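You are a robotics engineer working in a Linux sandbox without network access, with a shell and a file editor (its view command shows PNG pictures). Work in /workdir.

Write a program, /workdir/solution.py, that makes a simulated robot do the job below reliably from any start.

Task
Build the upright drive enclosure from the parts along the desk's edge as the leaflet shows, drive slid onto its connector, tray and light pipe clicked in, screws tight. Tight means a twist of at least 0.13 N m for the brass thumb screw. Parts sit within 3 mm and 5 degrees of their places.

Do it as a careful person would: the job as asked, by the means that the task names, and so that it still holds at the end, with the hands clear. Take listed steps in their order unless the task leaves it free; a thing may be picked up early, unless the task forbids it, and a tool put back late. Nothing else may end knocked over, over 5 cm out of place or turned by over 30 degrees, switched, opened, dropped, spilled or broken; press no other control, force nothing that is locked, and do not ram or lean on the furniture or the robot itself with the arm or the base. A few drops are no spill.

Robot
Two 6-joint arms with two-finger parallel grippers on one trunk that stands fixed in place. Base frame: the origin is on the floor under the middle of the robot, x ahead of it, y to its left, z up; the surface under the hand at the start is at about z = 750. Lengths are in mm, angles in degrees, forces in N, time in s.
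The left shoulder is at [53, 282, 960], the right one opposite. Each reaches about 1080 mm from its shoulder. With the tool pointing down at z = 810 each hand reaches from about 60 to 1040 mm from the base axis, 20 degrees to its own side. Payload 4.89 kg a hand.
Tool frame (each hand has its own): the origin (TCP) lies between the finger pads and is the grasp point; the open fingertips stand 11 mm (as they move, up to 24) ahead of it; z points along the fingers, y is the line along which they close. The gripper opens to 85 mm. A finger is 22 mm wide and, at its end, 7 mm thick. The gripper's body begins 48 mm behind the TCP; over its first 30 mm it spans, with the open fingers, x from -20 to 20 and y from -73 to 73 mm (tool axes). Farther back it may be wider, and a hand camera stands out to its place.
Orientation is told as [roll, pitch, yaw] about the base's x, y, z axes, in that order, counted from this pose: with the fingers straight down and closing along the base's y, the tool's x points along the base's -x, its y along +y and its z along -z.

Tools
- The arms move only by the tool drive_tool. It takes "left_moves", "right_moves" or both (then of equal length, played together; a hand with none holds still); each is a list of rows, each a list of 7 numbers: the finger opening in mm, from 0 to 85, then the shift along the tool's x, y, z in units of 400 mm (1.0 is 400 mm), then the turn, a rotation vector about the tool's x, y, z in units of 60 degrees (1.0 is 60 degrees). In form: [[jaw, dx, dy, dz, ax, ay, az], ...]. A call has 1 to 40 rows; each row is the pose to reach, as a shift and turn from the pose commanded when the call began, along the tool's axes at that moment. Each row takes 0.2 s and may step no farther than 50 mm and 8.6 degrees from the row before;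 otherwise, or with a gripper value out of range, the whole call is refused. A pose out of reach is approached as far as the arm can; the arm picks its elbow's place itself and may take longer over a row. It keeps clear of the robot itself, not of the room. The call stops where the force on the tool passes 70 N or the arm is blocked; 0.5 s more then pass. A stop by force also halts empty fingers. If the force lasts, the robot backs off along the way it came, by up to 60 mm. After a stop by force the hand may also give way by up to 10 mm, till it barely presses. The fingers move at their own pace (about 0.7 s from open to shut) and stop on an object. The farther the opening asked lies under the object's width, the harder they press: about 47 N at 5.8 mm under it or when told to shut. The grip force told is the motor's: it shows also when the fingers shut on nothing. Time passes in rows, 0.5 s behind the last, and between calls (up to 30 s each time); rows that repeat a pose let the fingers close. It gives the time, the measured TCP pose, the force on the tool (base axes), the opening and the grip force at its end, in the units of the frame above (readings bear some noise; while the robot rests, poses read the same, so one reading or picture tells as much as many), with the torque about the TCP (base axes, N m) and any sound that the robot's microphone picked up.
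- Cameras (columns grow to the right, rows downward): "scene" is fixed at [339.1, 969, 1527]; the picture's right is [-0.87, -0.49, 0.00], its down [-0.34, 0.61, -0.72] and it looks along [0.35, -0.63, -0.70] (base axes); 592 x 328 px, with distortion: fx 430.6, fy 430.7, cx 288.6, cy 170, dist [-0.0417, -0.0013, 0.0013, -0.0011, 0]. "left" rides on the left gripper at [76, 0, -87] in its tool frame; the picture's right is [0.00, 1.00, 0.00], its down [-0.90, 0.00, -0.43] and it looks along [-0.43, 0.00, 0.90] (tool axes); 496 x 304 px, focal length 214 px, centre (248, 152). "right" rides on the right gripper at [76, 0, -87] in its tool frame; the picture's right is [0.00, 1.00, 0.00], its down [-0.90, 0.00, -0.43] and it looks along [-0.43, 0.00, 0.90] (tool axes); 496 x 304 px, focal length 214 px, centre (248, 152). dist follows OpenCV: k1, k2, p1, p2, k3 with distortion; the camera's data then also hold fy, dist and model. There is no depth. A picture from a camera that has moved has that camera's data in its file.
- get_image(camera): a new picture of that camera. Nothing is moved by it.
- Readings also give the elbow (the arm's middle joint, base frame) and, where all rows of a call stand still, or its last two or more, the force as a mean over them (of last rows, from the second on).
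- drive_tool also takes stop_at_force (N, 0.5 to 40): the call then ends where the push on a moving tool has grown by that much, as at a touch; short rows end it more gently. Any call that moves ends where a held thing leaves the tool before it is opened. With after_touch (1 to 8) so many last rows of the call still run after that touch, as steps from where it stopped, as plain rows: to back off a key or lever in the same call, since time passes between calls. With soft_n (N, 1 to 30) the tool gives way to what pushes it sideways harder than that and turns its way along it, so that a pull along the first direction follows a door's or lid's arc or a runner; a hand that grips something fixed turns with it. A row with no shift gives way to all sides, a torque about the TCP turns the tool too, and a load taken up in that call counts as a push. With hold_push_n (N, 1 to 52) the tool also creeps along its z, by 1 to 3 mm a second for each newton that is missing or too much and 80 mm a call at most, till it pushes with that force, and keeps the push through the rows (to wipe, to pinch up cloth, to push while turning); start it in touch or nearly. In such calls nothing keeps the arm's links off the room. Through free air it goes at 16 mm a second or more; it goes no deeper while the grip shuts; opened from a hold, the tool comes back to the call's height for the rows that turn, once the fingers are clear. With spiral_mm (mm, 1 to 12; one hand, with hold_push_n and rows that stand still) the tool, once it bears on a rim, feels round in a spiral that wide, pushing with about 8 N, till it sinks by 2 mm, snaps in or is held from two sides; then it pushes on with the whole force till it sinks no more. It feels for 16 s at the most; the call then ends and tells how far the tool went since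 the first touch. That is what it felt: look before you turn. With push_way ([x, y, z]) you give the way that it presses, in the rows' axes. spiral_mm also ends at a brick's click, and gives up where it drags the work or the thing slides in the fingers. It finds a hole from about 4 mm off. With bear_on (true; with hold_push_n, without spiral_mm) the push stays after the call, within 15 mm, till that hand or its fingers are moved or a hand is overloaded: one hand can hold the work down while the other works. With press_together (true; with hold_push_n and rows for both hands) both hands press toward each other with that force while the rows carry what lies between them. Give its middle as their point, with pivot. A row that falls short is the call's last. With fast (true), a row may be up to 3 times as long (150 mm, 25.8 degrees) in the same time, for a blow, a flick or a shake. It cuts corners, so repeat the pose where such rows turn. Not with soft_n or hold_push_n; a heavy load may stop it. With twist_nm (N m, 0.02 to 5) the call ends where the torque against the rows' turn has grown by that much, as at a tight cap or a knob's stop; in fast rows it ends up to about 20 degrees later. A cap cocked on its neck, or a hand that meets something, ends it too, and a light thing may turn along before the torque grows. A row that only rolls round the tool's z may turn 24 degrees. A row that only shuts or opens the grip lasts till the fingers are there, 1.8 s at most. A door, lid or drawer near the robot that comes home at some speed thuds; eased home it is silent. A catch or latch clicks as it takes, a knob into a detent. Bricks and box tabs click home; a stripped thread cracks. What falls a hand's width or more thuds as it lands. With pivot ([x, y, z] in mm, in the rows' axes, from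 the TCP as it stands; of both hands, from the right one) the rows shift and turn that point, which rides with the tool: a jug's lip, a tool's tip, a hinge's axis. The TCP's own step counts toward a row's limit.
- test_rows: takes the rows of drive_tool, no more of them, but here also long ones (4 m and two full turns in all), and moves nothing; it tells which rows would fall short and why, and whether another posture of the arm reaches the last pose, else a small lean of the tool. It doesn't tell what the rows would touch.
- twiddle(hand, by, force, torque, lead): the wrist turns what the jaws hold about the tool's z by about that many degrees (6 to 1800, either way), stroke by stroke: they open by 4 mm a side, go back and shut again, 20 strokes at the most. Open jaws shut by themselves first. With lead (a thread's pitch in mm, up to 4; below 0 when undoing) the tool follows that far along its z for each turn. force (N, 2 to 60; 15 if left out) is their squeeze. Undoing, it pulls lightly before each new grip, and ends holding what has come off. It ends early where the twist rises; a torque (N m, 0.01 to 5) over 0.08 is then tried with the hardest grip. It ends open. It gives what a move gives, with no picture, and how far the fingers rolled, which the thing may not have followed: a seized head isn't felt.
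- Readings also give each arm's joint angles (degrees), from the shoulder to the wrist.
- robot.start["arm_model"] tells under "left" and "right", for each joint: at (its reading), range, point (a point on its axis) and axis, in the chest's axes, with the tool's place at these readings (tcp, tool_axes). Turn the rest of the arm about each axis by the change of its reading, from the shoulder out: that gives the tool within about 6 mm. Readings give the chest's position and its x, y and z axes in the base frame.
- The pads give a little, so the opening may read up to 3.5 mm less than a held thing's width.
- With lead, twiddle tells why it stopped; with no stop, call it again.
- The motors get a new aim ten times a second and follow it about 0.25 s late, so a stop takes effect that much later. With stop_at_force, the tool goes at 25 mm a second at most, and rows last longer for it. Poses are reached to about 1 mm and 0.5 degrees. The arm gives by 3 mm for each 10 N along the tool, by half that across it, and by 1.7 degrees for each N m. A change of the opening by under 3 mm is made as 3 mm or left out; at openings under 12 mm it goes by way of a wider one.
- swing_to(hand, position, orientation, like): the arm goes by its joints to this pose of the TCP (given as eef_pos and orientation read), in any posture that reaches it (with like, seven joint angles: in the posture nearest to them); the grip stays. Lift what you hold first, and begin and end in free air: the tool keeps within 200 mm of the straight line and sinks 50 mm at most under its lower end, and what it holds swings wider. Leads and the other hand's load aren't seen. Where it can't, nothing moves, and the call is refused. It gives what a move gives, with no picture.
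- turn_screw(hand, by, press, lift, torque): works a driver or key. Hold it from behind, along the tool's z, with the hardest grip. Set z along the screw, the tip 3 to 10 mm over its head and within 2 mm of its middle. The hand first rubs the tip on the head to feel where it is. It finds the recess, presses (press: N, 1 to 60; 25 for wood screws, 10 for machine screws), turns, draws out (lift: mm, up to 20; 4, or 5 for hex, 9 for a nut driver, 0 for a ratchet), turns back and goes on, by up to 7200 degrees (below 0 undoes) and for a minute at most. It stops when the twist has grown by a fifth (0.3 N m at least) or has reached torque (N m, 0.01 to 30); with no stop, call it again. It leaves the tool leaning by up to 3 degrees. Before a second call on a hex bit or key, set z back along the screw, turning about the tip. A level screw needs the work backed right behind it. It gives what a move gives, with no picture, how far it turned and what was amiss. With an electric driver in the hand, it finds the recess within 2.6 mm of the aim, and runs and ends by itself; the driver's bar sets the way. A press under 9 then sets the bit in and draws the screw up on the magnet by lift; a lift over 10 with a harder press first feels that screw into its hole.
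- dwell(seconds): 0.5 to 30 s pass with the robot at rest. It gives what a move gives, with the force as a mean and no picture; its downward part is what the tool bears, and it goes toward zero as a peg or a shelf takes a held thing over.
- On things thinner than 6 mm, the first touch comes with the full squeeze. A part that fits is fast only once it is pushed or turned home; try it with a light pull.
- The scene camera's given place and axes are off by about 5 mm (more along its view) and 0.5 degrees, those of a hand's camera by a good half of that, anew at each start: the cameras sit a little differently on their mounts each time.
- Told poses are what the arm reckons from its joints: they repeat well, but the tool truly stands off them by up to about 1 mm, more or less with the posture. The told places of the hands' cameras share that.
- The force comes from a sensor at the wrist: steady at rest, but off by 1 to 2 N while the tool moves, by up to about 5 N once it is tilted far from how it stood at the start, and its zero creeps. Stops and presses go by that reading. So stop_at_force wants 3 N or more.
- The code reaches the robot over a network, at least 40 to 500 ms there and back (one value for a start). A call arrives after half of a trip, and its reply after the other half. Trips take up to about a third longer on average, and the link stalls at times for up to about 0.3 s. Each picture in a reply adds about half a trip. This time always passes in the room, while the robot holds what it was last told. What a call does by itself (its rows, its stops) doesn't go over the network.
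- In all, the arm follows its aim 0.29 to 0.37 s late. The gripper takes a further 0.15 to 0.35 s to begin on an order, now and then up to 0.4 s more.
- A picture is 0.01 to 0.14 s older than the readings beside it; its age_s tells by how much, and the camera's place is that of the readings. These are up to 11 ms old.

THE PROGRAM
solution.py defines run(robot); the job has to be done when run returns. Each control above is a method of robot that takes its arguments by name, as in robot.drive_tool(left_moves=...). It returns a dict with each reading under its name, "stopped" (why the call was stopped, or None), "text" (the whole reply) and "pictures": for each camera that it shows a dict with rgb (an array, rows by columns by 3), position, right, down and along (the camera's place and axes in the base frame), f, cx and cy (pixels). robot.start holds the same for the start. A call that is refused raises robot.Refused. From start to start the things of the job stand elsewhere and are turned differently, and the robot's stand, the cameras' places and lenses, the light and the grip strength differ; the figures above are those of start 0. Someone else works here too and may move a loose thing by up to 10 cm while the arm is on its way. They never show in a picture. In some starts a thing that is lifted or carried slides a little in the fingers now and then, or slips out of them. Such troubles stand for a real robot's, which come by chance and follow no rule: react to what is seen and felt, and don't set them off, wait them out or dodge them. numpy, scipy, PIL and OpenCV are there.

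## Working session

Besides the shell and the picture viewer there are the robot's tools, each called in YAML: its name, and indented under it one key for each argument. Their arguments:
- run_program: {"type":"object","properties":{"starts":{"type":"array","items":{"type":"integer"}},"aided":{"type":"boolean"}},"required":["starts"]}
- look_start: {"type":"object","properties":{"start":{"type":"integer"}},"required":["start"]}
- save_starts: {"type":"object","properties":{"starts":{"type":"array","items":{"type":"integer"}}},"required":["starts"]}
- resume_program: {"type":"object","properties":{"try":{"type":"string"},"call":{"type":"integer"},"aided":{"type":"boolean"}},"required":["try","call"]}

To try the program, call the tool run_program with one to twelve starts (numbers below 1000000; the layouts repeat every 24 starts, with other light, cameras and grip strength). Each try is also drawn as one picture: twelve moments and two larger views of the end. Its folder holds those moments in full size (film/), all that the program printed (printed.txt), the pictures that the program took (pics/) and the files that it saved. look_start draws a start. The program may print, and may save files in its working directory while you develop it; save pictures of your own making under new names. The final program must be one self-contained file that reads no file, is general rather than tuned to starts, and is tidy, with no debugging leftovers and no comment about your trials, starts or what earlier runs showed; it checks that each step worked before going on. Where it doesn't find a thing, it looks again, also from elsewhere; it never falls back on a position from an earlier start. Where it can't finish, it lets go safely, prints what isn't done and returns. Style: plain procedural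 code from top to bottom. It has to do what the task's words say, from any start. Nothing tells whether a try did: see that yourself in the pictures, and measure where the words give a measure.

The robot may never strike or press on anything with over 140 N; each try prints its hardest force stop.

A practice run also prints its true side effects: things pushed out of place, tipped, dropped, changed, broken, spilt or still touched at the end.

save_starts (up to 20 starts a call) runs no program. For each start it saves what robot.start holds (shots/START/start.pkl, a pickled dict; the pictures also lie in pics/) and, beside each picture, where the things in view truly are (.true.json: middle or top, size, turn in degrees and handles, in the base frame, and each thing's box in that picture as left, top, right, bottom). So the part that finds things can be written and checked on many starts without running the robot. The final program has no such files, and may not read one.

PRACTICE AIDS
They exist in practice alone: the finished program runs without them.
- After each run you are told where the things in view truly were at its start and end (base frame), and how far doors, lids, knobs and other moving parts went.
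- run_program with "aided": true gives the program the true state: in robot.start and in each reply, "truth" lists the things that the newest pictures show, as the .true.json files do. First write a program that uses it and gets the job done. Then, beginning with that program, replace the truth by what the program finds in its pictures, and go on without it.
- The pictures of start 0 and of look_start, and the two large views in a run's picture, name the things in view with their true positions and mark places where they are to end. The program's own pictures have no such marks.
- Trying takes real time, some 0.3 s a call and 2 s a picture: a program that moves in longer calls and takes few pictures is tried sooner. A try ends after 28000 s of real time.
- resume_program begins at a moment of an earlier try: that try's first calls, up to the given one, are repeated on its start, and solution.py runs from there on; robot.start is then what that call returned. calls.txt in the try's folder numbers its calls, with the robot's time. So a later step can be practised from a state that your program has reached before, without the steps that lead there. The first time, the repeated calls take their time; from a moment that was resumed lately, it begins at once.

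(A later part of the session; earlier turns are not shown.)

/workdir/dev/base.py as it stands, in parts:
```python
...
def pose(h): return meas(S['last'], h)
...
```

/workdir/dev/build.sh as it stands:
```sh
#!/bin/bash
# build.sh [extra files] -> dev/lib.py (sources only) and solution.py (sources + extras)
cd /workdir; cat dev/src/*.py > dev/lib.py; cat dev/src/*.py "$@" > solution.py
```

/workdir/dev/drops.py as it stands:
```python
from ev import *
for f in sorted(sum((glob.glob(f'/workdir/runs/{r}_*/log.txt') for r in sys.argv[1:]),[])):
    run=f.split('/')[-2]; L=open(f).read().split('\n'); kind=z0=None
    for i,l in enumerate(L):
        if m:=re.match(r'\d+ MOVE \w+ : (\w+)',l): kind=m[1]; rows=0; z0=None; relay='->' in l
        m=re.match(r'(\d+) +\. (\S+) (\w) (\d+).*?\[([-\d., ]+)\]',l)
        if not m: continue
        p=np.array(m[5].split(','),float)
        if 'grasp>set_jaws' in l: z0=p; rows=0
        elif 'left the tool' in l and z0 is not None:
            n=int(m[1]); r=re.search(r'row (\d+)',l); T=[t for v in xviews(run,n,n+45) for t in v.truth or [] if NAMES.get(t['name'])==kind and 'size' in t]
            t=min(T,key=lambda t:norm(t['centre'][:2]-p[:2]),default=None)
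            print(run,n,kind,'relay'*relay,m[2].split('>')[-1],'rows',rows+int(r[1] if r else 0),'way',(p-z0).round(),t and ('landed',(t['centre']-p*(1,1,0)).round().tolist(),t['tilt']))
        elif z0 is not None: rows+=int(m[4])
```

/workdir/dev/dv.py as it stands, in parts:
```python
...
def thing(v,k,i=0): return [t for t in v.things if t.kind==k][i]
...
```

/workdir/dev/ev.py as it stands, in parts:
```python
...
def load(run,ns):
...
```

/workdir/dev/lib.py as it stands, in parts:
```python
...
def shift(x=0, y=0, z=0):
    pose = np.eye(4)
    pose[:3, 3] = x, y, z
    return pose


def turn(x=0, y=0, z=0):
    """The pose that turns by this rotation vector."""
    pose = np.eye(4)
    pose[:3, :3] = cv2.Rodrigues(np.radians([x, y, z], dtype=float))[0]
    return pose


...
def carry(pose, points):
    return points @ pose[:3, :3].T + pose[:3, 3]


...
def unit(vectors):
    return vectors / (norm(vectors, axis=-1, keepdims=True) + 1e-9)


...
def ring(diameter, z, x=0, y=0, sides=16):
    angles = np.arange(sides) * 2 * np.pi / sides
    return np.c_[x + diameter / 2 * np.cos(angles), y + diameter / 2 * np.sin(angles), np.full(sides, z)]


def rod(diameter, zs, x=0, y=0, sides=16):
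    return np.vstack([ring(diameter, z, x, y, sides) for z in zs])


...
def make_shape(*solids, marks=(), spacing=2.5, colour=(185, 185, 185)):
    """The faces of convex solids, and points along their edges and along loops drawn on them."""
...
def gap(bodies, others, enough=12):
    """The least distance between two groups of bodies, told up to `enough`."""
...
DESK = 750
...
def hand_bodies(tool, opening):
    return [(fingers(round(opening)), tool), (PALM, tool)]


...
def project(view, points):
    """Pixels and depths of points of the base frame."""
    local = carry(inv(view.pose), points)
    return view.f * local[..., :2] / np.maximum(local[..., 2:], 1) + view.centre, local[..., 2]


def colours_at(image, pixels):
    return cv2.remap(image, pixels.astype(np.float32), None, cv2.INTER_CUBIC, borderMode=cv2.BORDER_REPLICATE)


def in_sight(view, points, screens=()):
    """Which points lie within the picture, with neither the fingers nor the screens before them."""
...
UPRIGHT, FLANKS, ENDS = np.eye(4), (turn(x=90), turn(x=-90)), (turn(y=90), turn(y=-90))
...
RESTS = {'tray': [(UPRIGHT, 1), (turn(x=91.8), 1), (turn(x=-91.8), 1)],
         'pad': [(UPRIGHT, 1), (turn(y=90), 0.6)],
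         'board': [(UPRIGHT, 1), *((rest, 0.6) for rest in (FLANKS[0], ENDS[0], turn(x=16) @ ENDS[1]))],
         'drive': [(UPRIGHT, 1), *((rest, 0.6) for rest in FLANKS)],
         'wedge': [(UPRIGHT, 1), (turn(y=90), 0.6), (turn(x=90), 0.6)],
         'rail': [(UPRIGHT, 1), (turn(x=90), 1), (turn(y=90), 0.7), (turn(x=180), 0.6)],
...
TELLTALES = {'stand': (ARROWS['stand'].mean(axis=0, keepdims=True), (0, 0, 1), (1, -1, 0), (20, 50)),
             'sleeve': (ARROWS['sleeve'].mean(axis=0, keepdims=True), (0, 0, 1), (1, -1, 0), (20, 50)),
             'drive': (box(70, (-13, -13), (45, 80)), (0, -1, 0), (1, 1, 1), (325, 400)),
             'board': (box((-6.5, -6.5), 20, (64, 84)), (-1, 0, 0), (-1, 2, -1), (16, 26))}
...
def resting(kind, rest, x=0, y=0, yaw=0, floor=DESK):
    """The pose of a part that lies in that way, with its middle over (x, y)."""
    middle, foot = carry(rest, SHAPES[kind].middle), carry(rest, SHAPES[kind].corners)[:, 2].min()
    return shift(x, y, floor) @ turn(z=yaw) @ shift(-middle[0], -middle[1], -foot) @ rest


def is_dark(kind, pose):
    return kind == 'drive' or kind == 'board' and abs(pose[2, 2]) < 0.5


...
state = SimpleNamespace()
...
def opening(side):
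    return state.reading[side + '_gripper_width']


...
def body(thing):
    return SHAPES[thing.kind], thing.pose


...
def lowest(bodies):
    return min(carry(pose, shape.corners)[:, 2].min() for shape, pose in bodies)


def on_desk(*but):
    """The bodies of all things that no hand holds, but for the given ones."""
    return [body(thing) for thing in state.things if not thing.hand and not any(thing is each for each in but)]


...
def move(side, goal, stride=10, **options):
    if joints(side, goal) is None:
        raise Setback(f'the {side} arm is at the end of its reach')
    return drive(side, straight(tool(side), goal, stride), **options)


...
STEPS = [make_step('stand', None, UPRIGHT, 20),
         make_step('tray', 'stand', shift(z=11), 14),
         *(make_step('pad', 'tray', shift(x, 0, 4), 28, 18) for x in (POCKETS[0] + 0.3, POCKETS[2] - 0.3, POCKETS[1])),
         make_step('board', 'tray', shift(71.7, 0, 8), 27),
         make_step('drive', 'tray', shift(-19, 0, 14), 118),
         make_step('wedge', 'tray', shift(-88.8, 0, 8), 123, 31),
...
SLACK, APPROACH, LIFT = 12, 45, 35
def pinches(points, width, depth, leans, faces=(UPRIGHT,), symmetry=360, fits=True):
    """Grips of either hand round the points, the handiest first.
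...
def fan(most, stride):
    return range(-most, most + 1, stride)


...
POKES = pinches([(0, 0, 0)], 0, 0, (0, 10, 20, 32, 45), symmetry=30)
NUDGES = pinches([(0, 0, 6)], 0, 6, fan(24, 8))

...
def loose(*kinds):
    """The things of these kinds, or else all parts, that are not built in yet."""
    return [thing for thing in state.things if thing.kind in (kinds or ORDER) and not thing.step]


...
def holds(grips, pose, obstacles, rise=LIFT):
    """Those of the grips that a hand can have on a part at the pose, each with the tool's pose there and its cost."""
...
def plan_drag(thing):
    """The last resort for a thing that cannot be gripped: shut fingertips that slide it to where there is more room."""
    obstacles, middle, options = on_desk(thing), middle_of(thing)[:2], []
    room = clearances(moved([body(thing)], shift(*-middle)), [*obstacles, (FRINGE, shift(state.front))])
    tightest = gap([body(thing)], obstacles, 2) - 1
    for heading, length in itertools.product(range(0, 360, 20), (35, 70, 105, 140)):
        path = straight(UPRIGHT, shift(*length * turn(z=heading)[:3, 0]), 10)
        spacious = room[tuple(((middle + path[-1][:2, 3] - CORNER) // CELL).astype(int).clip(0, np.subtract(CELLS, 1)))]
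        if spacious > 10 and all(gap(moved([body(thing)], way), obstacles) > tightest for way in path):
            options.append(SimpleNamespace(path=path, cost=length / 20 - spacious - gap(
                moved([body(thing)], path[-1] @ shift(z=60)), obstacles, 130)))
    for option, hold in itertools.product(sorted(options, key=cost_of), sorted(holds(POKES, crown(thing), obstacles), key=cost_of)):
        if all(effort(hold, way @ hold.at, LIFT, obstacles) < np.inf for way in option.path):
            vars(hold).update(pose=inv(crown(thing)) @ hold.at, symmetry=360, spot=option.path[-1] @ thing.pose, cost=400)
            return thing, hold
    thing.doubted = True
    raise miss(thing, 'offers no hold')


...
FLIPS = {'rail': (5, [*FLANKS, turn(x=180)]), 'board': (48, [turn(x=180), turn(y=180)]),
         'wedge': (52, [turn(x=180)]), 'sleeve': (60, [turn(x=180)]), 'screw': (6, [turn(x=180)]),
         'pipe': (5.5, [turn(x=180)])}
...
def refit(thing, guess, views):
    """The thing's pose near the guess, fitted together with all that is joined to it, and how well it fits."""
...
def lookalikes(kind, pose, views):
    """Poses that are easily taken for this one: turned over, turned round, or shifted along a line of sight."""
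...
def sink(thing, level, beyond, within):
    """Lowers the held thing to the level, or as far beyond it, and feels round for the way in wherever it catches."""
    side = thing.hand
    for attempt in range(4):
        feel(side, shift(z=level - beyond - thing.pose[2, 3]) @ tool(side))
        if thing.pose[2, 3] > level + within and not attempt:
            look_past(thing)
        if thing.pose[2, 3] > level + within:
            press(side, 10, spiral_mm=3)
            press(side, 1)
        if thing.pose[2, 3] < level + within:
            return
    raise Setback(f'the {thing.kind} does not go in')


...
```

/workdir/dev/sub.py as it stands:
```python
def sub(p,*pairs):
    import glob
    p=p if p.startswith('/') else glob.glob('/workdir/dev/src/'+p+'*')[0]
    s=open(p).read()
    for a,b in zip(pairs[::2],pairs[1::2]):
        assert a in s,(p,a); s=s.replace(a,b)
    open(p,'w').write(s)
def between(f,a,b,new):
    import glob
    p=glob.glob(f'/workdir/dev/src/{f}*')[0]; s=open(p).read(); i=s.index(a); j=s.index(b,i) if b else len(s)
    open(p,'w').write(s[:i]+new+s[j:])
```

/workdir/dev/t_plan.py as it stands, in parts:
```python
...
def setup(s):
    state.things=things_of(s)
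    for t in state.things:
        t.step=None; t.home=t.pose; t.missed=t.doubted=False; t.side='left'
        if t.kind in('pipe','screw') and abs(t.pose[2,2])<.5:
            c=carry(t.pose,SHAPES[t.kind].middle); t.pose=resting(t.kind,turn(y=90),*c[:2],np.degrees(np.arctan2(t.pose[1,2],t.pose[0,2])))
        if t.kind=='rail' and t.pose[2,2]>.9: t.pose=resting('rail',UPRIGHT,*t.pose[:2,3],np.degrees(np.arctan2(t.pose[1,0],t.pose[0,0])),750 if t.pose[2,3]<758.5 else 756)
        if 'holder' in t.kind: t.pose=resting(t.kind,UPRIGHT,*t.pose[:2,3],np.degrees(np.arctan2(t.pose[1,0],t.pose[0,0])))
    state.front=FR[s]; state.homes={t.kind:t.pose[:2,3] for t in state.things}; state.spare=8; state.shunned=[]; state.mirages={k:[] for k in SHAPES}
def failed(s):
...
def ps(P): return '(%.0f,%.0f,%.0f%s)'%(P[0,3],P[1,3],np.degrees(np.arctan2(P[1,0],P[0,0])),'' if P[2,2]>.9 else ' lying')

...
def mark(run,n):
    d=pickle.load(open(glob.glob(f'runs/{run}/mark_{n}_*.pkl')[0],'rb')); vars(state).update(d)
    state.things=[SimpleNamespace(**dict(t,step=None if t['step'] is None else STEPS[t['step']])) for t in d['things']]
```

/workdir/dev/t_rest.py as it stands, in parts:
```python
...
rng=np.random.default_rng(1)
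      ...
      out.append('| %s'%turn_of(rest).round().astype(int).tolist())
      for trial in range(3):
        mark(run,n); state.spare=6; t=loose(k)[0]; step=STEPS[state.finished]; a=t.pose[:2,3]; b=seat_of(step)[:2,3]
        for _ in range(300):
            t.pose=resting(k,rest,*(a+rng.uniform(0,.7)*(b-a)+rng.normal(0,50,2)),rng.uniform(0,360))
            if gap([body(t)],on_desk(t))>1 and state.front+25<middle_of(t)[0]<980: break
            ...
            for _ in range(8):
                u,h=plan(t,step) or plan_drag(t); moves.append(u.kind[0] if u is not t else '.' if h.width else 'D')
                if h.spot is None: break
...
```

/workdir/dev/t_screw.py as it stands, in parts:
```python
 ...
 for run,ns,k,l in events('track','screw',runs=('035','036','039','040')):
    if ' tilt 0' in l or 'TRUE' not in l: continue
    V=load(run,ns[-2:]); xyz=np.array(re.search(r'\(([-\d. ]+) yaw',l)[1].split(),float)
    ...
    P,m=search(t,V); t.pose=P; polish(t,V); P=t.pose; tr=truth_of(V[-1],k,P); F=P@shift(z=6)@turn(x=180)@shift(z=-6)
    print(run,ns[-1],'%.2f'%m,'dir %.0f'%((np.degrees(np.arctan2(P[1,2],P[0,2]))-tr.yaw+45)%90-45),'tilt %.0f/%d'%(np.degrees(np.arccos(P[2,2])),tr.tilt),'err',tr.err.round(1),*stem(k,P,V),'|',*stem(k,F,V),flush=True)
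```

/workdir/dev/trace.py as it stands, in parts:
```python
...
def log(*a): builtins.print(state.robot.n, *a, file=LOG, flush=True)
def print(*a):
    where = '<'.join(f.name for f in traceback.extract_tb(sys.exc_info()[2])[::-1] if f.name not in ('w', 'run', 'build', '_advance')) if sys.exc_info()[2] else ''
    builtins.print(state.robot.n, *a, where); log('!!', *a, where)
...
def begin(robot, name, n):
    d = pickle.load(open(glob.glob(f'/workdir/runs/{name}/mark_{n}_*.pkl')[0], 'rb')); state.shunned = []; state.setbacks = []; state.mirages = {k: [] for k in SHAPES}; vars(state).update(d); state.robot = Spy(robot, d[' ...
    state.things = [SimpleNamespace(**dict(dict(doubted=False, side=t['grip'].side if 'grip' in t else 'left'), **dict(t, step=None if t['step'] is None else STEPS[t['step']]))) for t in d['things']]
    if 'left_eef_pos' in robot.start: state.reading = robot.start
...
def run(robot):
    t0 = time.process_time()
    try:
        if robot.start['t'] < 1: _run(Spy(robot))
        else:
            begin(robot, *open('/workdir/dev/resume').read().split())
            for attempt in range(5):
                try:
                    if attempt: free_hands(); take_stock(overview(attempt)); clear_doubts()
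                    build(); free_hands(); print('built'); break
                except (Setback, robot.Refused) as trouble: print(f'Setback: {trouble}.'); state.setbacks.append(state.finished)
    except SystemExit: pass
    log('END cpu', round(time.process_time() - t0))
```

```bash
cd /workdir && cat > /tmp/e.py <<'E'
from sub import sub, between
sub('40',"'screw': [(UPRIGHT, 1), (turn(y=90), 1), (turn(y=180), 0.6)],","'screw': [(UPRIGHT, 1), (turn(y=90), 1), (turn(y=55), 0.6), (turn(y=180), 0.6)],")
sub('70','''def likeliest(thing, fits, views):''','''def shank_shows(pose, views):
    """How clearly a screw's steel shank is seen where the pose puts it, from 0 to 1; in between where it is hidden."""
    spots, contrasts = carry(pose, np.array([(0, 0, -6), (0, 0, -8), (0, 0, -10)])), []
    for view in views:
        aside = 6 * unit(np.cross(pose[:3, 2], view.pose[:3, 3] - spots[0]))
        blues = np.log(colours_at(view.rgb, project(view, spots + np.array([[-aside], [0 * aside], [aside]]))[0])[..., 2] + 15.0)
        contrasts += list(((-1, 2, -1) @ blues)[in_sight(view, spots, [(SCREW_HEAD, pose)])])
    return np.clip(max(contrasts, default=0.5), 0, 1)


def likeliest(thing, fits, views):''',
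'''        return (match - chance) * edges + 0.12 * usual - 0.05 * sunk - norm((pose - thing.pose)[:3, 3]) / 4000
''','''        shank = thing.kind == 'screw' and shank_shows(pose, views)
        return (match - chance) * edges + 0.12 * (usual + shank) - 0.05 * sunk - norm((pose - thing.pose)[:3, 3]) / 4000
''')
sub('20','''SHAPES = {''','''SCREW_HEAD = make_shape(np.vstack([ring(18.3, 12, sides=24), ring(19.5, 0, sides=24)]))
SHAPES = {''','''    'screw': make_shape(np.vstack([ring(18.3, 12, sides=24), ring(19.5, 0, sides=24)]), rod(4.5, (-11, 0)),
                        spacing=1.5, colour=(205, 175, 65)),''','''    'screw': make_shape(SCREW_HEAD.corners, rod(4.5, (-11, 0)), spacing=1.5, colour=(205, 175, 65)),''')
E
dev/py /tmp/e.py; sed -i "s/,\*stem(k,P,V),'|',\*stem(k,F,V)/,'%.2f %.2f'%(shank_shows(P,V),shank_shows(F,V))/; s/if ' tilt 0' in l or/if re.search(' tilt [01]\$',l) or/" dev/t_screw.py; dev/py dev/t_screw.py
```

```text
035_start0 616 0.44 dir 2 tilt 90/90 err [-0.7 -0.   0.7] 1.00 0.04
035_start0 645 0.36 dir 5 tilt 90/90 err [-0.1 -0.   0. ] 1.00 0.02
035_start0 690 0.48 dir 3 tilt 90/90 err [-0.2 -0.4  0.9] 1.00 0.27
035_start0 710 0.39 dir -1 tilt 90/90 err [0.1 0.6 0.8] 1.00 0.08
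036_start19 583 0.53 dir 45 tilt 180/180 err [ 0.1 -1.  -0.5] 1.00 0.50
036_start19 595 0.47 dir 28 tilt 180/180 err [ 0.4  0.4 -0.6] 1.00 0.50
039_start24 595 0.18 dir 43 tilt 90/90 err [ 1.7 -1.5 -0.4] 0.42 0.00
039_start24 600 0.44 dir 0 tilt 90/90 err [-0.4  0.3  0.9] 1.00 0.20
040_start35 786 0.35 dir -2 tilt 90/90 err [-0.1 -0.   0.8] 1.00 0.03
040_start35 790 0.42 dir -2 tilt 90/90 err [-0.3  0.1  0.8] 1.00 0.00
040_start35 794 0.44 dir -2 tilt 90/90 err [-0.3  0.1  0.6] 1.00 0.04
040_start48 596 0.38 dir -7 tilt 90/90 err [0.5 1.4 0.5] 1.00 0.01
040_start48 734 0.35 dir 3 tilt 90/90 err [-0.8 -1.1  1.8] 1.00 0.05
040_start48 760 0.40 dir -2 tilt 95/90 err [-1.4  0.8  0.4] 1.00 0.13
040_start48 765 0.37 dir -2 tilt 95/90 err [-0.7  0.8  0.6] 1.00 0.05
040_start48 769 0.38 dir -1 tilt 85/90 err [0.4 1.3 1.8] 1.00 0.04
040_start48 787 0.23 dir 17 tilt 90/54 err [-3.9  5.9 -3.9] 1.00 0.13
040_start48 867 0.50 dir 31 tilt 55/54 err [0.8 0.1 0.2] 1.00 0.43
040_start48 874 0.23 dir 33 tilt 0/54 err [ 1.2 -3.8 -3.2] 0.50 1.00
040_start48 912 0.24 dir -45 tilt 180/54 err [-0.1  4.4 -6.8] 1.00 0.50
040_start48 916 0.22 dir 13 tilt 90/54 err [0.4 3.3 0.3] 1.00 0.24
```

```bash
cd /workdir && cat > /tmp/e.py <<'E'
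from sub import sub, between
between('70','def lookalikes','def shank_shows','''def lookalikes(kind, pose, views):
    """Poses that are easily taken for this one: turned over, turned round, or shifted along a line of sight."""
    shape, (level, flips) = SHAPES[kind], FLIPS.get(kind, (0, []))
    core, sunk = shape.solids[0].mean(axis=0), DESK - lowest([(shape, pose)])
    hub = carry(pose, core)
    poses = [pose @ shift(z=level) @ flip @ shift(z=-level) for flip in flips]
    small = kind not in TELLTALES and norm(np.ptp(carry(pose, shape.corners), axis=0)[:2]) < 55
    rests = [resting(kind, rest, floor=DESK - sunk * (abs(sunk) > 8)) for rest, _ in RESTS[kind]] if kind == 'screw' else []
    for start, yaw in itertools.product([pose, *rests], range(0, 360, 30 if small else 180)):
        poses.append(shift(*hub[:2]) @ turn(z=yaw) @ shift(*-carry(start, core)[:2]) @ start)
    if 1.5 < abs(sunk) < 10:
        poses += [shift(*ray * sunk / ray[2]) @ pose for ray in (hub - view.pose[:3, 3] for view in views)]
    return poses


''')
sub('70',"""    pose, match = likeliest(thing, [(pose, match), *(refit(thing, guess, views) for guess in lookalikes(kind, pose, views))], views)
""","""    rivals = [refit(thing, guess, views) for guess in lookalikes(kind, pose, views)]
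    pose, match = likeliest(thing, [(pose, match), *rivals], views)
""","""    if match < (0.22 if is_dark(thing.kind, pose) else 0.33) or""","""    faint = is_dark(thing.kind, pose) or thing.kind == 'screw' and shank_shows(pose, views) == 1
    if match < (0.24 if faint else 0.33) or""")
E
dev/py /tmp/e.py; time dev/py dev/t_screw.py
```

```text
035_start0 616 0.44 dir 2 tilt 90/90 err [-0.7 -0.   0.7] 1.00 0.04
035_start0 645 0.36 dir 5 tilt 90/90 err [-0.1 -0.   0. ] 1.00 0.02
035_start0 690 0.48 dir 3 tilt 90/90 err [-0.2 -0.3  1. ] 1.00 0.27
035_start0 710 0.41 dir -1 tilt 90/90 err [0.  0.6 0.9] 1.00 0.08
036_start19 583 0.53 dir 45 tilt 180/180 err [ 0.1 -1.  -0.5] 1.00 0.50
036_start19 595 0.47 dir 28 tilt 180/180 err [ 0.4  0.4 -0.6] 1.00 0.50
039_start24 595 0.43 dir 1 tilt 90/90 err [-0.4  0.   0.7] 0.97 0.01
039_start24 600 0.45 dir 1 tilt 90/90 err [-0.5  0.2  1. ] 1.00 0.19
040_start35 786 0.36 dir 2 tilt 90/90 err [ 0.3 -0.1  0.1] 1.00 0.13
040_start35 790 0.43 dir -2 tilt 90/90 err [-0.4  0.1  0.9] 1.00 0.00
040_start35 794 0.44 dir -2 tilt 90/90 err [-0.3  0.1  0.5] 1.00 0.05
040_start48 596 0.44 dir -1 tilt 90/90 err [-0.5 -0.2  1. ] 1.00 0.03
040_start48 734 0.43 dir 1 tilt 90/90 err [-0.3  0.7  0. ] 1.00 0.02
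040_start48 760 0.52 dir -2 tilt 90/90 err [-0.7  1.   1.2] 1.00 0.03
040_start48 765 0.43 dir -1 tilt 90/90 err [0.  1.1 1.1] 1.00 0.09
040_start48 769 0.41 dir -4 tilt 90/90 err [-0.1  1.5  0.9] 1.00 0.06
040_start48 787 0.40 dir 37 tilt 55/54 err [ 1.4  0.7 -0.6] 1.00 0.84
040_start48 867 0.50 dir 31 tilt 55/54 err [0.8 0.1 0.2] 1.00 0.40
040_start48 874 0.23 dir 33 tilt 0/54 err [ 1.2 -3.8 -3.2] 0.50 1.00
040_start48 912 0.53 dir 28 tilt 55/54 err [-0.1  0.4 -0.4] 1.00 0.06
040_start48 916 0.49 dir 28 tilt 55/54 err [-0.1  0.3  0. ] 1.00 0.03
real	3m20.137s
user	3m16.513s
sys	0m1.562s
```

```bash
cd /workdir; cat > /tmp/e.py <<'E'
from sub import sub, between
sub('60',"""width=width, symmetry=symmetry, fits=fits, spot=None,""","""width=width, play=2.5, symmetry=symmetry, fits=fits, spot=None,""",
'''def plan(thing, step=None, reserved=()):''','''def crown(thing):
    """The spot on top of the thing's bulk, as a pose."""
    bulk = carry(thing.pose, SHAPES[thing.kind].solids[0])
    return shift(*bulk.mean(axis=0)[:2], bulk[:, 2].max())


def rough_grips(thing):
    """Pinches from all sides, for a thing that lies where no proper grip can be had. It may turn as the jaws shut."""
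    grips = []
    for yaw in range(0, 180, 15):
        frame = inv(thing.pose) @ crown(thing) @ turn(z=yaw)
        xs, ys, zs = carry(inv(frame), SHAPES[thing.kind].points).T
        for x in np.array([0, -1, 1]) * max(7, np.ptp(xs) / 2 - 12):
            between = ys[abs(xs - x) < 16]
            if (width := np.ptp(between)) < 42:
                point = x, between.min() + width / 2, max(zs.min() / 2, -10)
                for grip in pinches([point], width, 3.5, fan(45, 15), fits=False):
                    grip.pose, grip.play, grip.cost = frame @ grip.pose, width, grip.cost + width / 3 + 2 * bool(x)
                    grips.append(grip)
    return [grip for grip in grips if gap(hand_bodies(thing.pose @ grip.pose, grip.width + SLACK), [body(thing)]) > 0.9]


def plan(thing, step=None, reserved=(), extra=()):''',
'''    one of them away instead. Gives None where there is no such move.
''','''    one of them away instead. Extra grips may be offered for picking it up. Gives None where there is no such move.
''',
'''        starts = list(holds(grips, thing.pose, obstacles)) if gap([(shape, shift(z=8) @ thing.pose)], on_top) > -1 else []
''','''        uncovered = gap([(shape, shift(z=8) @ thing.pose)], on_top) > -1
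        starts = list(holds([*grips, *extra], thing.pose, obstacles)) if uncovered else []
''',
'''def crown(thing):
    """The spot on top of the thing's bulk, as a pose."""
    bulk = carry(thing.pose, SHAPES[thing.kind].solids[0])
    return shift(*bulk.mean(axis=0)[:2], bulk[:, 2].max())


def plan_drag''','def plan_drag',
"return plan(things[0]) or plan_drag(things[0])","return any_plan(things[0])",
"return plan(thing, step) or plan_drag(thing)","return any_plan(thing, step)",
'def in_the_way():','''def any_plan(thing, step=None):
    return plan(thing, step) or plan(thing, step, extra=rough_grips(thing)) or plan_drag(thing)


def in_the_way():''',
"tightest = gap([body(thing)], obstacles, 2) - 1","tightest = gap([body(thing)], obstacles, 2) - 2","range(0, 360, 20), (35,","range(0, 360, 10), (35,")
sub('80',"abs(opening(side) - hold.width) > 2.5 or","abs(opening(side) - hold.width) > hold.play or","thing.grip.width - 4 or","thing.grip.width - thing.grip.play - 1.5 or")
E
dev/py /tmp/e.py; cat > /tmp/a.py <<'E'
from t_plan import *
for run,n,k in ('040_start35',916,'pipe'),('040_start36',358,'pad'),('039_start24',600,'screw'):
    mark(run,n); state.spare=6; t=loose(k)[-1]; step=STEPS[state.finished]
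    for name,f in ('plan',lambda:plan(t,step)),('rough',lambda:plan(t,step,extra=rough_grips(t))),('drag',lambda:plan_drag(t)):
        t0=time.time()
        try: r=f()
        except Setback: r=None
        print(run,name,r and (r[0].kind,r[1].side,round(r[1].width),r[1].at[:3,2],r[1].at[:3,1],ps(r[1].spot)),'%.0fs'%(time.time()-t0))
    print(len(list(holds(POKES,crown(t),on_desk(t)))))
E
dev/py /tmp/a.py
```

```text
040_start35 plan None 1s
040_start35 rough None 10s
040_start35 drag ('pipe', 'left', 0, array([-0.46, -0.26, -0.85]), array([-0.5 ,  0.87,  0.  ]), '(794,222,105 lying)') 1s
3
040_start36 plan None 0s
040_start36 rough ('pad', 'right', 18, array([ 0.47,  0.18, -0.87]), array([-0.36,  0.93,  0.  ]), '(804,-215,-90 lying)') 7s
040_start36 drag None 0s
0
039_start24 plan None 8s
039_start24 rough ('screw', 'left', 20, array([ 0.02,  0.12, -0.99]), array([0.79, 0.6 , 0.09]), '(848,136,120 lying)') 6s
039_start24 drag ('screw', 'right', 0, array([ 0.  ,  0.17, -0.98]), array([-1.,  0.,  0.]), '(703,-202,171 lying)') 1s
20
```

```bash
cd /workdir && cat > /tmp/e.py <<'E'
from sub import sub, between
sub('60',"NUDGES = ","DRAGS = POKES + pinches([(-7, 0, -1)], 0, 0, (20, 32, 45), symmetry=30)\nNUDGES = ","sorted(holds(POKES, crown","sorted(holds(DRAGS, crown")
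sub('/workdir/dev/t_rest.py',"plan(t,step) or plan_drag(t)","any_plan(t,step)","rng.uniform(0,.7)*(b-a)+rng.normal(0,50,2)","rng.uniform(0,1)*(b-a)+rng.normal(0,40,2)","'.' if h.width else 'D'","'D' if not h.width else '.' if h.play==2.5 else 'R'","range(3):","range(4):")
E
dev/py /tmp/e.py; cat > /tmp/a.py <<'E'
from t_plan import *
print([(g.pose[:3,3].round(),g.pose[:3,2].round(2)) for g in DRAGS[-2:]])
mark('040_start36',358); t=loose('pad')[-1]; state.spare=6; print(len(list(holds(DRAGS,crown(t),on_desk(t)))))
E
dev/py /tmp/a.py; (timeout 560 dev/py dev/t_rest.py 040_start35,040_start36,040_start48 pad pipe screw > /tmp/f0.txt 2>&1 & timeout 560 dev/py dev/t_rest.py 040_start35,040_start34,040_start47 wedge rail board > /tmp/f1.txt 2>&1; wait); cat /tmp/f0.txt /tmp/f1.txt
```

```text
[(array([-16.,   0.,  24.]), array([ 0.71,  0.  , -0.71])), (array([-16.,   0.,  24.]), array([ 0.71,  0.  , -0.71]))]
6
start35 pad | [0, 0, 0] . . . . | [0, 90, 0] R.. R.. R.. dR.. 50s
start35 pipe | [0, 90, 0] R. . .. R. | [0, 180, 0] .. FAIL[739, 285] .. .. 32s
start35 screw | [0, 0, 0] .. . .. .. | [0, 90, 0] R. ... D... ... | [0, 55, 0] . .. R.. .. | [0, 180, 0] ... ... R... D... 168s
start36 pad | [0, 0, 0] . . FAIL[836, 74] .. | [0, 90, 0] d.. R.. sd.. rR.. 77s
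Traceback (most recent call last):
  File "/workdir/dev/t_rest.py", line 6, in <module>
    n=sorted(int(f.split('_')[-2]) for f in glob.glob(f'runs/{run}/mark_*_{k}.pkl'))[0]; out=[]; t0=time.time()
      ~~~~~~~~~~~~~~~~~~~~~~~~~~~~~~~~~~~~~~~~~~~~~~~~~~~~~~~~~~~~~~~~~~~~~~~~~~~~~~^^^
IndexError: list index out of range
start35 wedge | [0, 0, 0] . . . . | [0, 90, 0] .. R. s.. .. | [90, 0, 0] .. R. R.. R. 35s
start35 rail | [0, 0, 0] FAIL[781, 30] s. . . | [90, 0, 0] rsR.. s.. R. s... | [0, 90, 0] R. .. .. . | [180, 0, 0] R.. .. s... s... 222s
start35 board | [0, 0, 0] . . . . | [90, 0, 0] w... .. R.. ... | [0, 90, 0] R.. .. .. .. | [13, -89, -13] . .. R. s. 52s
start34 wedge | [0, 0, 0] . . . . | [0, 90, 0] R. R. prrrrrrrLOOP .. | [90, 0, 0] R. .. s... D.. 66s
start34 rail | [0, 0, 0] . . . . | [90, 0, 0] .. .. R. .. | [0, 90, 0] . . R. .. | [180, 0, 0] .. .. .. .. 48s
start34 board | [0, 0, 0] . . .. . | [90, 0, 0] ... .. R.. .. | [0, 90, 0] .. R.. R. ... | [13, -89, -13] .. . R. .. 38s
start47 wedge | [0, 0, 0] . . . . | [0, 90, 0] R. .. .. p. | [90, 0, 0] R.. R. .. ... 19s
start47 rail | [0, 0, 0] . . . . | [90, 0, 0] .. R.. R. .. | [0, 90, 0] .. .. .. . | [180, 0, 0] .. .. .. .. 40s
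start47 board | [0, 0, 0] . . . . | [90, 0, 0] ... ... ... ... | [0, 90, 0] ... .. .. .. | [13, -89, -13] .. . . .. 28s
```

```bash
cd /workdir && cat > /tmp/e.py <<'E'
from sub import sub, between
sub('60','''    return plan(thing, step) or plan(thing, step, extra=rough_grips(thing)) or plan_drag(thing)
''','''    proper = state.setbacks.count(state.finished) < 2 and plan(thing, step)
    return proper or plan(thing, step, extra=rough_grips(thing)) or plan_drag(thing)
''')
sub('/workdir/dev/t_plan.py',"state.shunned=[];","state.shunned=[]; state.setbacks=[]; state.finished=0;")
sub('/workdir/dev/trace.py',"begin(robot, *open('/workdir/dev/resume').read().split())",
"begin(robot, *min((l.split() for l in open('/workdir/dev/resume')), key=lambda a: abs(robot.start['t'] - pickle.load(open(glob.glob('/workdir/runs/%s/mark_%s_*.pkl' % tuple(a))[0], 'rb'))['reading']['t'])))")
E
dev/py /tmp/e.py; printf "040_start35 916\n040_start36 358\n040_start48 782\n" > dev/resume; echo board > dev/stop; dev/build.sh dev/trace.py; sed -n '916,917p' runs/040_start35/calls.txt | cut -c1-100
```

```text
916 2959.3 s get_image
917 2976.3 s drive_tool
```

resume_program:
  try: "040_start35"
  call: 916
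  aided: true

```text
start 35: the program ran to its end; ended at 4431 s after 379 calls; force stops 0; side effects: none; picture: runs/041_start35/film.png
truly, at the start (base frame, mm): enclosure stand middle [933.0, 109.0, 760.0], turned -47.0 degrees; damper pad middle [857.0, -163.0, 755.0], turned 111.0 degrees; damper pad middle [941.0, 251.0, 755.0], turned -135.0 degrees; damper pad middle [811.0, -23.0, 755.0], turned 98.0 degrees; bridge board middle [740.0, -259.0, 802.0], turned -8.0 degrees; locking wedge middle [746.0, -213.0, 806.0], turned -98.0 degrees; drive rail middle [802.0, 68.0, 763.0], turned -72.0 degrees; upright sleeve middle [875.0, 319.0, 810.0], turned -90.0 degrees; upright tray middle [934.0, -124.0, 813.0], turned -103.0 degrees; archive drive middle [733.0, 326.0, 805.0], turned 4.0 degrees; brass thumb screw middle [760.0, -26.0, 761.0], turned 39.0 degrees; brass thumb screw middle [747.0, 103.0, 761.0], turned 171.0 degrees; light pipe middle [796.0, 258.0, 756.0], turned -111.0 degrees; enclosure parts holder middle [752.0, -169.0, 760.0], turned -98.0 degrees; archive drive holder middle [733.0, 326.0, 761.0], turned -86.0 degrees; rail holder middle [802.0, 90.0, 755.0], turned -90.0 degrees
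truly, at the end (base frame, mm): enclosure stand middle [724.0, 97.0, 758.0], turned -89.0 degrees; upright sleeve middle [724.0, 97.0, 829.0], turned -88.0 degrees; upright tray middle [724.0, 97.0, 823.0], turned -88.0 degrees; brass thumb screw middle [721.0, 201.0, 889.0], turned -29.0 degrees; brass thumb screw middle [727.0, -7.0, 889.0], turned 158.0 degrees; archive drive holder middle [733.0, 327.0, 761.0], turned -86.0 degrees; rail holder middle [804.0, 90.0, 755.0], turned -92.0 degrees; cutting mat middle [1149.0, 151.0, 751.0], turned -90.0 degrees; enclosure parts holder middle [752.0, -169.0, 760.0], turned -98.0 degrees
truly, parts that move: screw box lid turns from 0 (shut) to 150 (open) degrees: -0 at the start, -0 to -0 on the way, -0 at the end
983 Setback: the pipe is not where it was. track<track<inspect<drag<advance<advance<<genexpr>
1046 Setback: the pipe is not where it was. track<track<inspect<drag<advance<advance<<genexpr>
1107 Setback: the pipe is not where it was. track<track<inspect<drag<advance<advance<<genexpr>
1186 Setback: the pipe is not where it was. track<track<inspect<drag<advance<advance<<genexpr>
1295 Setback: the pipe is not where it was. track<track<inspect<drag<advance<advance<<genexpr>
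```

resume_program:
  try: "040_start36"
  call: 358
  aided: true

```text
start 36: the program ran to its end; ended at 1471 s after 110 calls; force stops 0; side effects: none; picture: runs/042_start36/film.png
truly, at the start (base frame, mm): enclosure stand middle [865.0, -51.0, 758.0], turned 78.0 degrees; damper pad middle [864.0, -252.0, 755.0], turned 157.0 degrees; damper pad middle [791.0, 144.0, 755.0], turned 46.0 degrees; damper pad middle [817.0, -199.0, 755.0], turned 112.0 degrees; bridge board middle [682.0, -386.0, 802.0], turned -4.0 degrees; locking wedge middle [685.0, -340.0, 806.0], turned -94.0 degrees; drive rail middle [899.0, 130.0, 757.0], turned -89.0 degrees; upright sleeve middle [871.0, 273.0, 812.0], turned -177.0 degrees; upright tray middle [849.0, -437.0, 769.0], turned 81.0 degrees; archive drive middle [702.0, 160.0, 805.0], turned 7.0 degrees; brass thumb screw middle [658.0, -476.0, 761.0], turned 81.0 degrees; brass thumb screw middle [700.0, -144.0, 761.0], turned -46.0 degrees; light pipe middle [705.0, -25.0, 756.0], turned -67.0 degrees; archive drive holder middle [702.0, 160.0, 761.0], turned -83.0 degrees; enclosure parts holder middle [688.0, -295.0, 760.0], turned -94.0 degrees; enclosure leaflet middle [782.0, 542.0, 883.0], turned -78.0 degrees
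truly, at the end (base frame, mm): enclosure stand middle [815.0, -32.0, 758.0], turned -89.0 degrees; damper pad middle [814.0, 30.0, 769.0], turned -88.0 degrees; damper pad middle [815.0, -22.0, 769.0], turned -89.0 degrees; bridge board middle [682.0, -386.0, 802.0], turned -4.0 degrees; locking wedge middle [685.0, -340.0, 806.0], turned -94.0 degrees; drive rail middle [899.0, 130.0, 757.0], turned -89.0 degrees; upright sleeve middle [871.0, 273.0, 812.0], turned -177.0 degrees; upright tray middle [815.0, -32.0, 823.0], turned -89.0 degrees; archive drive middle [702.0, 160.0, 805.0], turned 7.0 degrees; brass thumb screw middle [658.0, -476.0, 761.0], turned 81.0 degrees; brass thumb screw middle [700.0, -144.0, 761.0], turned -46.0 degrees; light pipe middle [705.0, -25.0, 756.0], turned -67.0 degrees; rail holder middle [752.0, -60.0, 755.0], turned -90.0 degrees; archive drive holder middle [702.0, 160.0, 761.0], turned -83.0 degrees; enclosure tray middle [1108.0, 43.0, 769.0], turned -87.0 degrees; cutting mat middle [1105.0, 40.0, 751.0], turned -88.0 degrees
truly, parts that move: screw box lid turns from 0 (shut) to 150 (open) degrees: -0 at the start, -0 to -0 on the way, -0 at the end
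```

resume_program:
  try: "040_start48"
  call: 782
  aided: true

```text
start 48: the program ran to its end; ended at 2946 s after 128 calls; force stops 0; side effects: none; picture: runs/043_start48/film.png
truly, at the start (base frame, mm): enclosure stand middle [886.0, -17.0, 758.0], turned -81.0 degrees; damper pad middle [820.0, 158.0, 755.0], turned -102.0 degrees; damper pad middle [732.0, -89.0, 755.0], turned 161.0 degrees; bridge board middle [762.0, -326.0, 802.0], turned 0.0 degrees; locking wedge middle [762.0, -280.0, 806.0], turned -90.0 degrees; drive rail middle [753.0, 44.0, 757.0], turned -108.0 degrees; upright sleeve middle [884.0, 200.0, 810.0], turned -89.0 degrees; upright tray middle [890.0, -300.0, 769.0], turned -92.0 degrees; archive drive middle [734.0, 218.0, 805.0], turned -9.0 degrees; brass thumb screw middle [845.0, -152.0, 761.0], turned 127.0 degrees; brass thumb screw middle [720.0, -171.0, 760.0], turned 81.0 degrees; light pipe middle [704.0, -266.0, 756.0], turned 146.0 degrees; enclosure parts holder middle [762.0, -235.0, 760.0], turned -90.0 degrees; archive drive holder middle [734.0, 218.0, 761.0], turned -99.0 degrees; rail holder middle [802.0, -10.0, 755.0], turned -90.0 degrees
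truly, at the end (base frame, mm): enclosure stand middle [729.0, 4.0, 758.0], turned -85.0 degrees; upright sleeve middle [729.0, 4.0, 829.0], turned -84.0 degrees; upright tray middle [729.0, 4.0, 823.0], turned -84.0 degrees; brass thumb screw middle [718.0, 108.0, 889.0], turned 124.0 degrees; brass thumb screw middle [740.0, -99.0, 889.0], turned 98.0 degrees; light pipe middle [737.0, -64.0, 888.0], turned 171.0 degrees
truly, parts that move: screw box lid turns from 0 (shut) to 150 (open) degrees: -0 at the start, -0 to -0 on the way, -0 at the end
910 built
```

```bash
cd /workdir; dev/lg 041_start35 916 985 | grep -v 'travel' | cut -c1-175 | head -70
```

```text
916 MOVE pipe : pipe (775.9 118.2 756.5 yaw 105.3 up [-90. 0.]) left z [-0.3 -0.2 -0.9] at [ 4.3 2.5 25.5] -> (794.1 221.6 756.5 yaw 105.3 up [-90. 0.])
920 track pipe 0.49 moved [ 0.1 -0.2 0.1 0. -0. 0. ] (776.1 118.3 756.4 yaw 107.6 up [-90. 0.]) TRUE-mid [-0.5 -0.4 0.6] yaw -168 tilt 90
922 . drag>poke>settle l 3 [779.1 127.5 800.7] [0.0 -19.7 -150.0] F [-0.7 2.1 2.1] w 0.0
923 . drag>poke>settle l 1 [778.5 126.8 800.8] [0.0 -19.7 -150.0] F [-0.8 2.4 1.7] w 0.0
924 . drag>poke>settle l 1 [779.3 127.7 799.8] [0.0 -19.7 -150.0] F [-0.7 2.3 1.8] w 0.0
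925 . drag>poke>settle l 1 [778.7 126.9 800.9] [0.0 -19.7 -150.0] F [-0.3 2.3 1.6] w 0.0
926 . drag>poke>settle l 1 [777.7 127.4 799.7] [0.0 -19.7 -150.0] F [-0.5 2.4 1.7] w 0.0
927 . drag>poke>settle l 1 [779.1 127.7 800.8] [0.0 -19.7 -150.0] F [-0.9 2.4 1.5] w 0.0
928 . drag>poke>settle l 1 [778.8 126.9 800.8] [0.0 -19.7 -150.0] F [-0.6 2.7 1.9] w 0.0
929 . drag>poke>feel l 7 [778.6 126.8 788.5] [0.0 -19.7 -150.0] F [-0.7 2.7 2.2] w 0.0
930 . <genexpr>>drag>press l 31 hold=6 [797.0 230.4 776.1] [0.2 -19.8 -150.1] F [-1.1 -0.2 4.7] w 0.0
931 . <genexpr>>drag l 4 [796.8 229.8 809.4] [0.2 -19.8 -150.0] F [-1.1 2.4 1.2] w 0.0
937 track pipe 0.51 moved [ 0.1 35.4 -98.2 -10. 0. 0. ] (781.0 118.2 756.3 yaw 115.4 up [-90. 0.]) TRUE-mid [ 0.2 -0.3 0.7] yaw -157 tilt 90
941 track pipe 0.53 moved [-0.2 -0.1 -0.1 -0.1 -0. -0. ] (781.1 118.1 756.5 yaw 112.8 up [-90. 0.]) TRUE-mid [ 0.1 -0.2 0.5] yaw -157 tilt 90
941 MOVE pipe : pipe (781.1 118.1 756.5 yaw 112.8 up [-90. 0.]) left z [-0.5 -0.3 -0.8] at [ 3. 1.8 26.4] -> (781.1 223.1 756.5 yaw 112.8 up [-90. 0.])
945 track pipe 0.53 moved [ 0.2 -0.2 0.1 -0.2 -0. -0. ] (781.3 118.2 756.3 yaw 111.4 up [-90. -0.]) TRUE-mid [-0. -0.4 0.7] yaw -157 tilt 90
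947 . drag>poke>settle l 3 [781.5 125.8 800.0] [0.1 31.9 29.9] F [-0.7 3.3 2.2] w 0.0
948 . drag>poke>settle l 1 [781.6 125.9 802.1] [0.1 31.9 29.9] F [-0.4 3.5 2.0] w 0.0
949 . drag>poke>settle l 1 [781.5 125.8 801.2] [0.1 31.9 29.9] F [-0.9 3.4 2.4] w 0.0
950 . drag>poke>feel l 6 [781.6 125.9 788.3] [0.1 31.9 29.9] F [-0.6 3.5 2.2] w 0.0
951 . <genexpr>>drag>press l 31 hold=6 [781.8 230.6 776.0] [-0.3 31.9 29.8] F [-0.6 0.8 5.3] w 0.0
952 . <genexpr>>drag l 4 [781.9 231.4 809.7] [-0.2 31.8 29.8] F [-0.5 3.4 1.4] w 0.0
957 track pipe 0.61 moved [ -18.8 35.8 -91.5 -113. 25. -117.6] (783.8 125.0 775.0 yaw 89.9 up [2.5 1.1]) TRUE-mid [ 0.2 -6.9 -20. ] yaw 19 tilt 90
962 track pipe 0.51 moved [ -5.7 0.2 19.3 115.3 -21. 120.1] (784.4 120.2 755.5 yaw -125.7 up [-90. 0.]) TRUE-mid [-1. -0.3 1.5] yaw 19 tilt 90
966 track pipe 0.52 moved [-0.3 0.5 0. -0.1 -0. -0. ] (783.9 120.0 755.7 yaw 69.4 up [-90. -0.]) TRUE-mid [-0.5 -0.1 1.3] yaw 19 tilt 90
966 MOVE pipe : pipe (783.9 120.0 755.7 yaw 69.4 up [-90. -0.]) left z [-0.3 -0.2 -0.9] at [-1.8 -1. 26.5] -> (783.9 225.0 755.7 yaw 69.4 up [-90. -0.])
970 track pipe 0.48 moved [-0.3 0.2 0.1 -0.1 -0. -0. ] (783.6 120.1 756.0 yaw 97.2 up [-90. -0.]) TRUE-mid [-0.3 -0.2 1. ] yaw 19 tilt 90
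972 . drag>poke>settle l 3 [780.0 125.3 801.1] [-0.2 -19.8 -150.0] F [-1.0 2.5 1.9] w 0.0
973 . drag>poke>settle l 1 [780.0 125.3 801.3] [-0.2 -19.8 -150.0] F [-1.0 2.4 1.8] w 0.0
974 . drag>poke>settle l 1 [778.5 125.1 800.3] [-0.2 -19.8 -150.0] F [-0.8 2.5 1.8] w 0.0
975 . drag>poke>settle l 1 [779.8 125.5 801.1] [-0.2 -19.8 -150.0] F [-0.9 2.4 1.4] w 0.0
976 . drag>poke>feel l 7 [779.6 125.5 789.3] [-0.2 -19.8 -150.0] F [-0.7 2.5 1.8] w 0.0
977 . <genexpr>>drag>press l 31 hold=6 [780.3 230.1 775.9] [0.0 -19.8 -150.1] F [-1.2 -1.0 5.9] w 0.0
978 . <genexpr>>drag l 4 [779.4 230.6 809.3] [-0.2 -19.8 -150.0] F [-1.0 2.5 1.0] w 0.0
983 track pipe 0.31 moved [ 0. 0. -0. -0. 0. 0.] (783.6 225.1 756.0 yaw 97.2 up [-90. -0.]) TRUE-mid [ -3.3 -107.2 1. ] yaw 12 tilt 90
983 !! Setback: the pipe is not where it was. track<track<inspect<drag<advance<advance<<genexpr>
```

```bash
cd /workdir; dev/py dev/drops.py 032 035 036 039 040 2>&1 | cut -c1-150 | sort -k3,3 | head -60; grep -h "END cpu" runs/040*/log.txt | tr '\n' ' '
```

```text
036_start13 547 board  pick_up rows 7 way [-0.  0. 35.] ('landed', [-2.0, 73.0, 760.0], 0)
039_start2 572 drive  pick_up rows 8 way [ 1. -0. 35.] ('landed', [-1.0, -1.0, 805.0], 90)
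035_start2 379 pad  travel rows 43 way [-214. -300.   47.] ('landed', [0.0, -14.0, 778.0], 150)
035_start8 47 pad relay travel rows 29 way [-36. 183. 175.] ('landed', [-39.0, -88.0, 755.0], 0)
036_start13 163 pad  travel rows 56 way [-172.  352.   48.] ('landed', [1.0, 2.0, 773.0], 16)
039_start13 73 pad relay travel rows 37 way [ 121. -122.  147.] ('landed', [72.0, 6.0, 755.0], 0)
039_start19 159 pad  travel rows 25 way [ 17.  66. 171.] ('landed', [101.0, 10.0, 755.0], 180)
039_start19 284 pad  travel rows 25 way [-40.  85. 146.] None
039_start32 234 pad  pick_up rows 7 way [-0.  0. 30.] ('landed', [2.0, 1.0, 755.0], 0)
040_start26 251 pad  travel rows 17 way [-22. -68.  55.] ('landed', [30.0, -38.0, 755.0], 0)
040_start26 316 pad  travel rows 17 way [-23. -75.  41.] ('landed', [-4.0, 36.0, 762.0], 90)
040_start26 383 pad  travel rows 12 way [-14. -29.  42.] ('landed', [-12.0, 44.0, 755.0], 180)
040_start36 311 pad  travel rows 23 way [ 34.  91. 172.] ('landed', [7.0, 6.0, 762.0], 90)
040_start35 868 pipe  travel rows 19 way [ 14. -70.  81.] ('landed', [-41.0, -89.0, 757.0], 90)
035_start2 46 rail relay travel rows 16 way [  2.  -6. 170.] ('landed', [22.0, 57.0, 757.0], 180)
039_start19 569 rail  travel rows 12 way [-0. -0. 88.] ('landed', [1.0, -1.0, 757.0], 0)
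040_start48 550 rail  pick_up rows 7 way [ 0.  0. 33.] ('landed', [0.0, 0.0, 757.0], 0)
035_start0 720 screw relay settle rows 40 way [-8. 22. 24.] ('landed', [14.0, -9.0, 762.0], 1)
039_start20 574 screw  travel rows 18 way [ -1.   1. 142.] ('landed', [1.0, -0.0, 762.0], 0)
040_start28 517 screw  travel rows 25 way [ 91. 167.  72.] ('landed', [-8.0, -24.0, 762.0], 1)
040_start35 745 screw  travel rows 17 way [-18.  80.  42.] ('landed', [-4.0, -13.0, 760.0], 90)
032_start0 210 sleeve relay travel rows 13 way [10.  1. 36.] ('landed', [-5.0, -79.0, 810.0], 0)
032_start0 475 sleeve relay travel rows 12 way [-0. -2. 36.] ('landed', [1.0, -75.0, 810.0], 0)
035_start8 575 sleeve  pick_up rows 8 way [ 0. -0. 35.] ('landed', [-10.0, 2.0, 812.0], 1)
039_start1 275 sleeve relay travel rows 34 way [  55. -234.   94.] ('landed', [6.0, 86.0, 810.0], 0)
039_start19 665 sleeve  travel rows 13 way [ 0. -0. 92.] ('landed', [10.0, -5.0, 810.0], 0)
040_start35 572 sleeve  pick_up rows 7 way [-0. -0. 35.] ('landed', [5.0, -0.0, 810.0], 0)
032_start1 100 stand  pick_up rows 4 way [-0.  0. 17.] ('landed', [4.0, -4.0, 758.0], 0)
032_start1 53 stand  travel rows 33 way [-70.   7. 118.] ('landed', [19.0, -6.0, 758.0], 0)
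035_start10 84 stand  pick_up rows 7 way [-0.  0. 32.] ('landed', [10.0, 9.0, 760.0], 1)
035_start9 48 stand  travel rows 27 way [-16.  32.  92.] ('landed', [13.0, -18.0, 758.0], 0)
036_start21 56 stand  pick_up rows 7 way [-0.  1. 26.] ('landed', [11.0, 1.0, 758.0], 0)
035_start2 180 tray  travel rows 14 way [  0.   0. 144.] ('landed', [12.0, -21.0, 813.0], 0)
036_start20 118 tray  travel rows 25 way [ 38. 132.  56.] ('landed', [-2.0, -40.0, 813.0], 0)
039_start2 119 tray relay travel rows 54 way [ -94. -202.  178.] ('landed', [96.0, 152.0, 777.0], 84)
039_start21 89 tray relay travel rows 20 way [-13.  12. 134.] ('landed', [45.0, 88.0, 769.0], 92)
991 END cpu 325 712 END cpu 254 676 END cpu 273 668 END cpu 264 715 END cpu 295 845 END cpu 479 1003 END cpu 358 445 END cpu 241 690 END cpu 275 674 END cpu 290 675 END cpu 233 918 END cpu 438 
```

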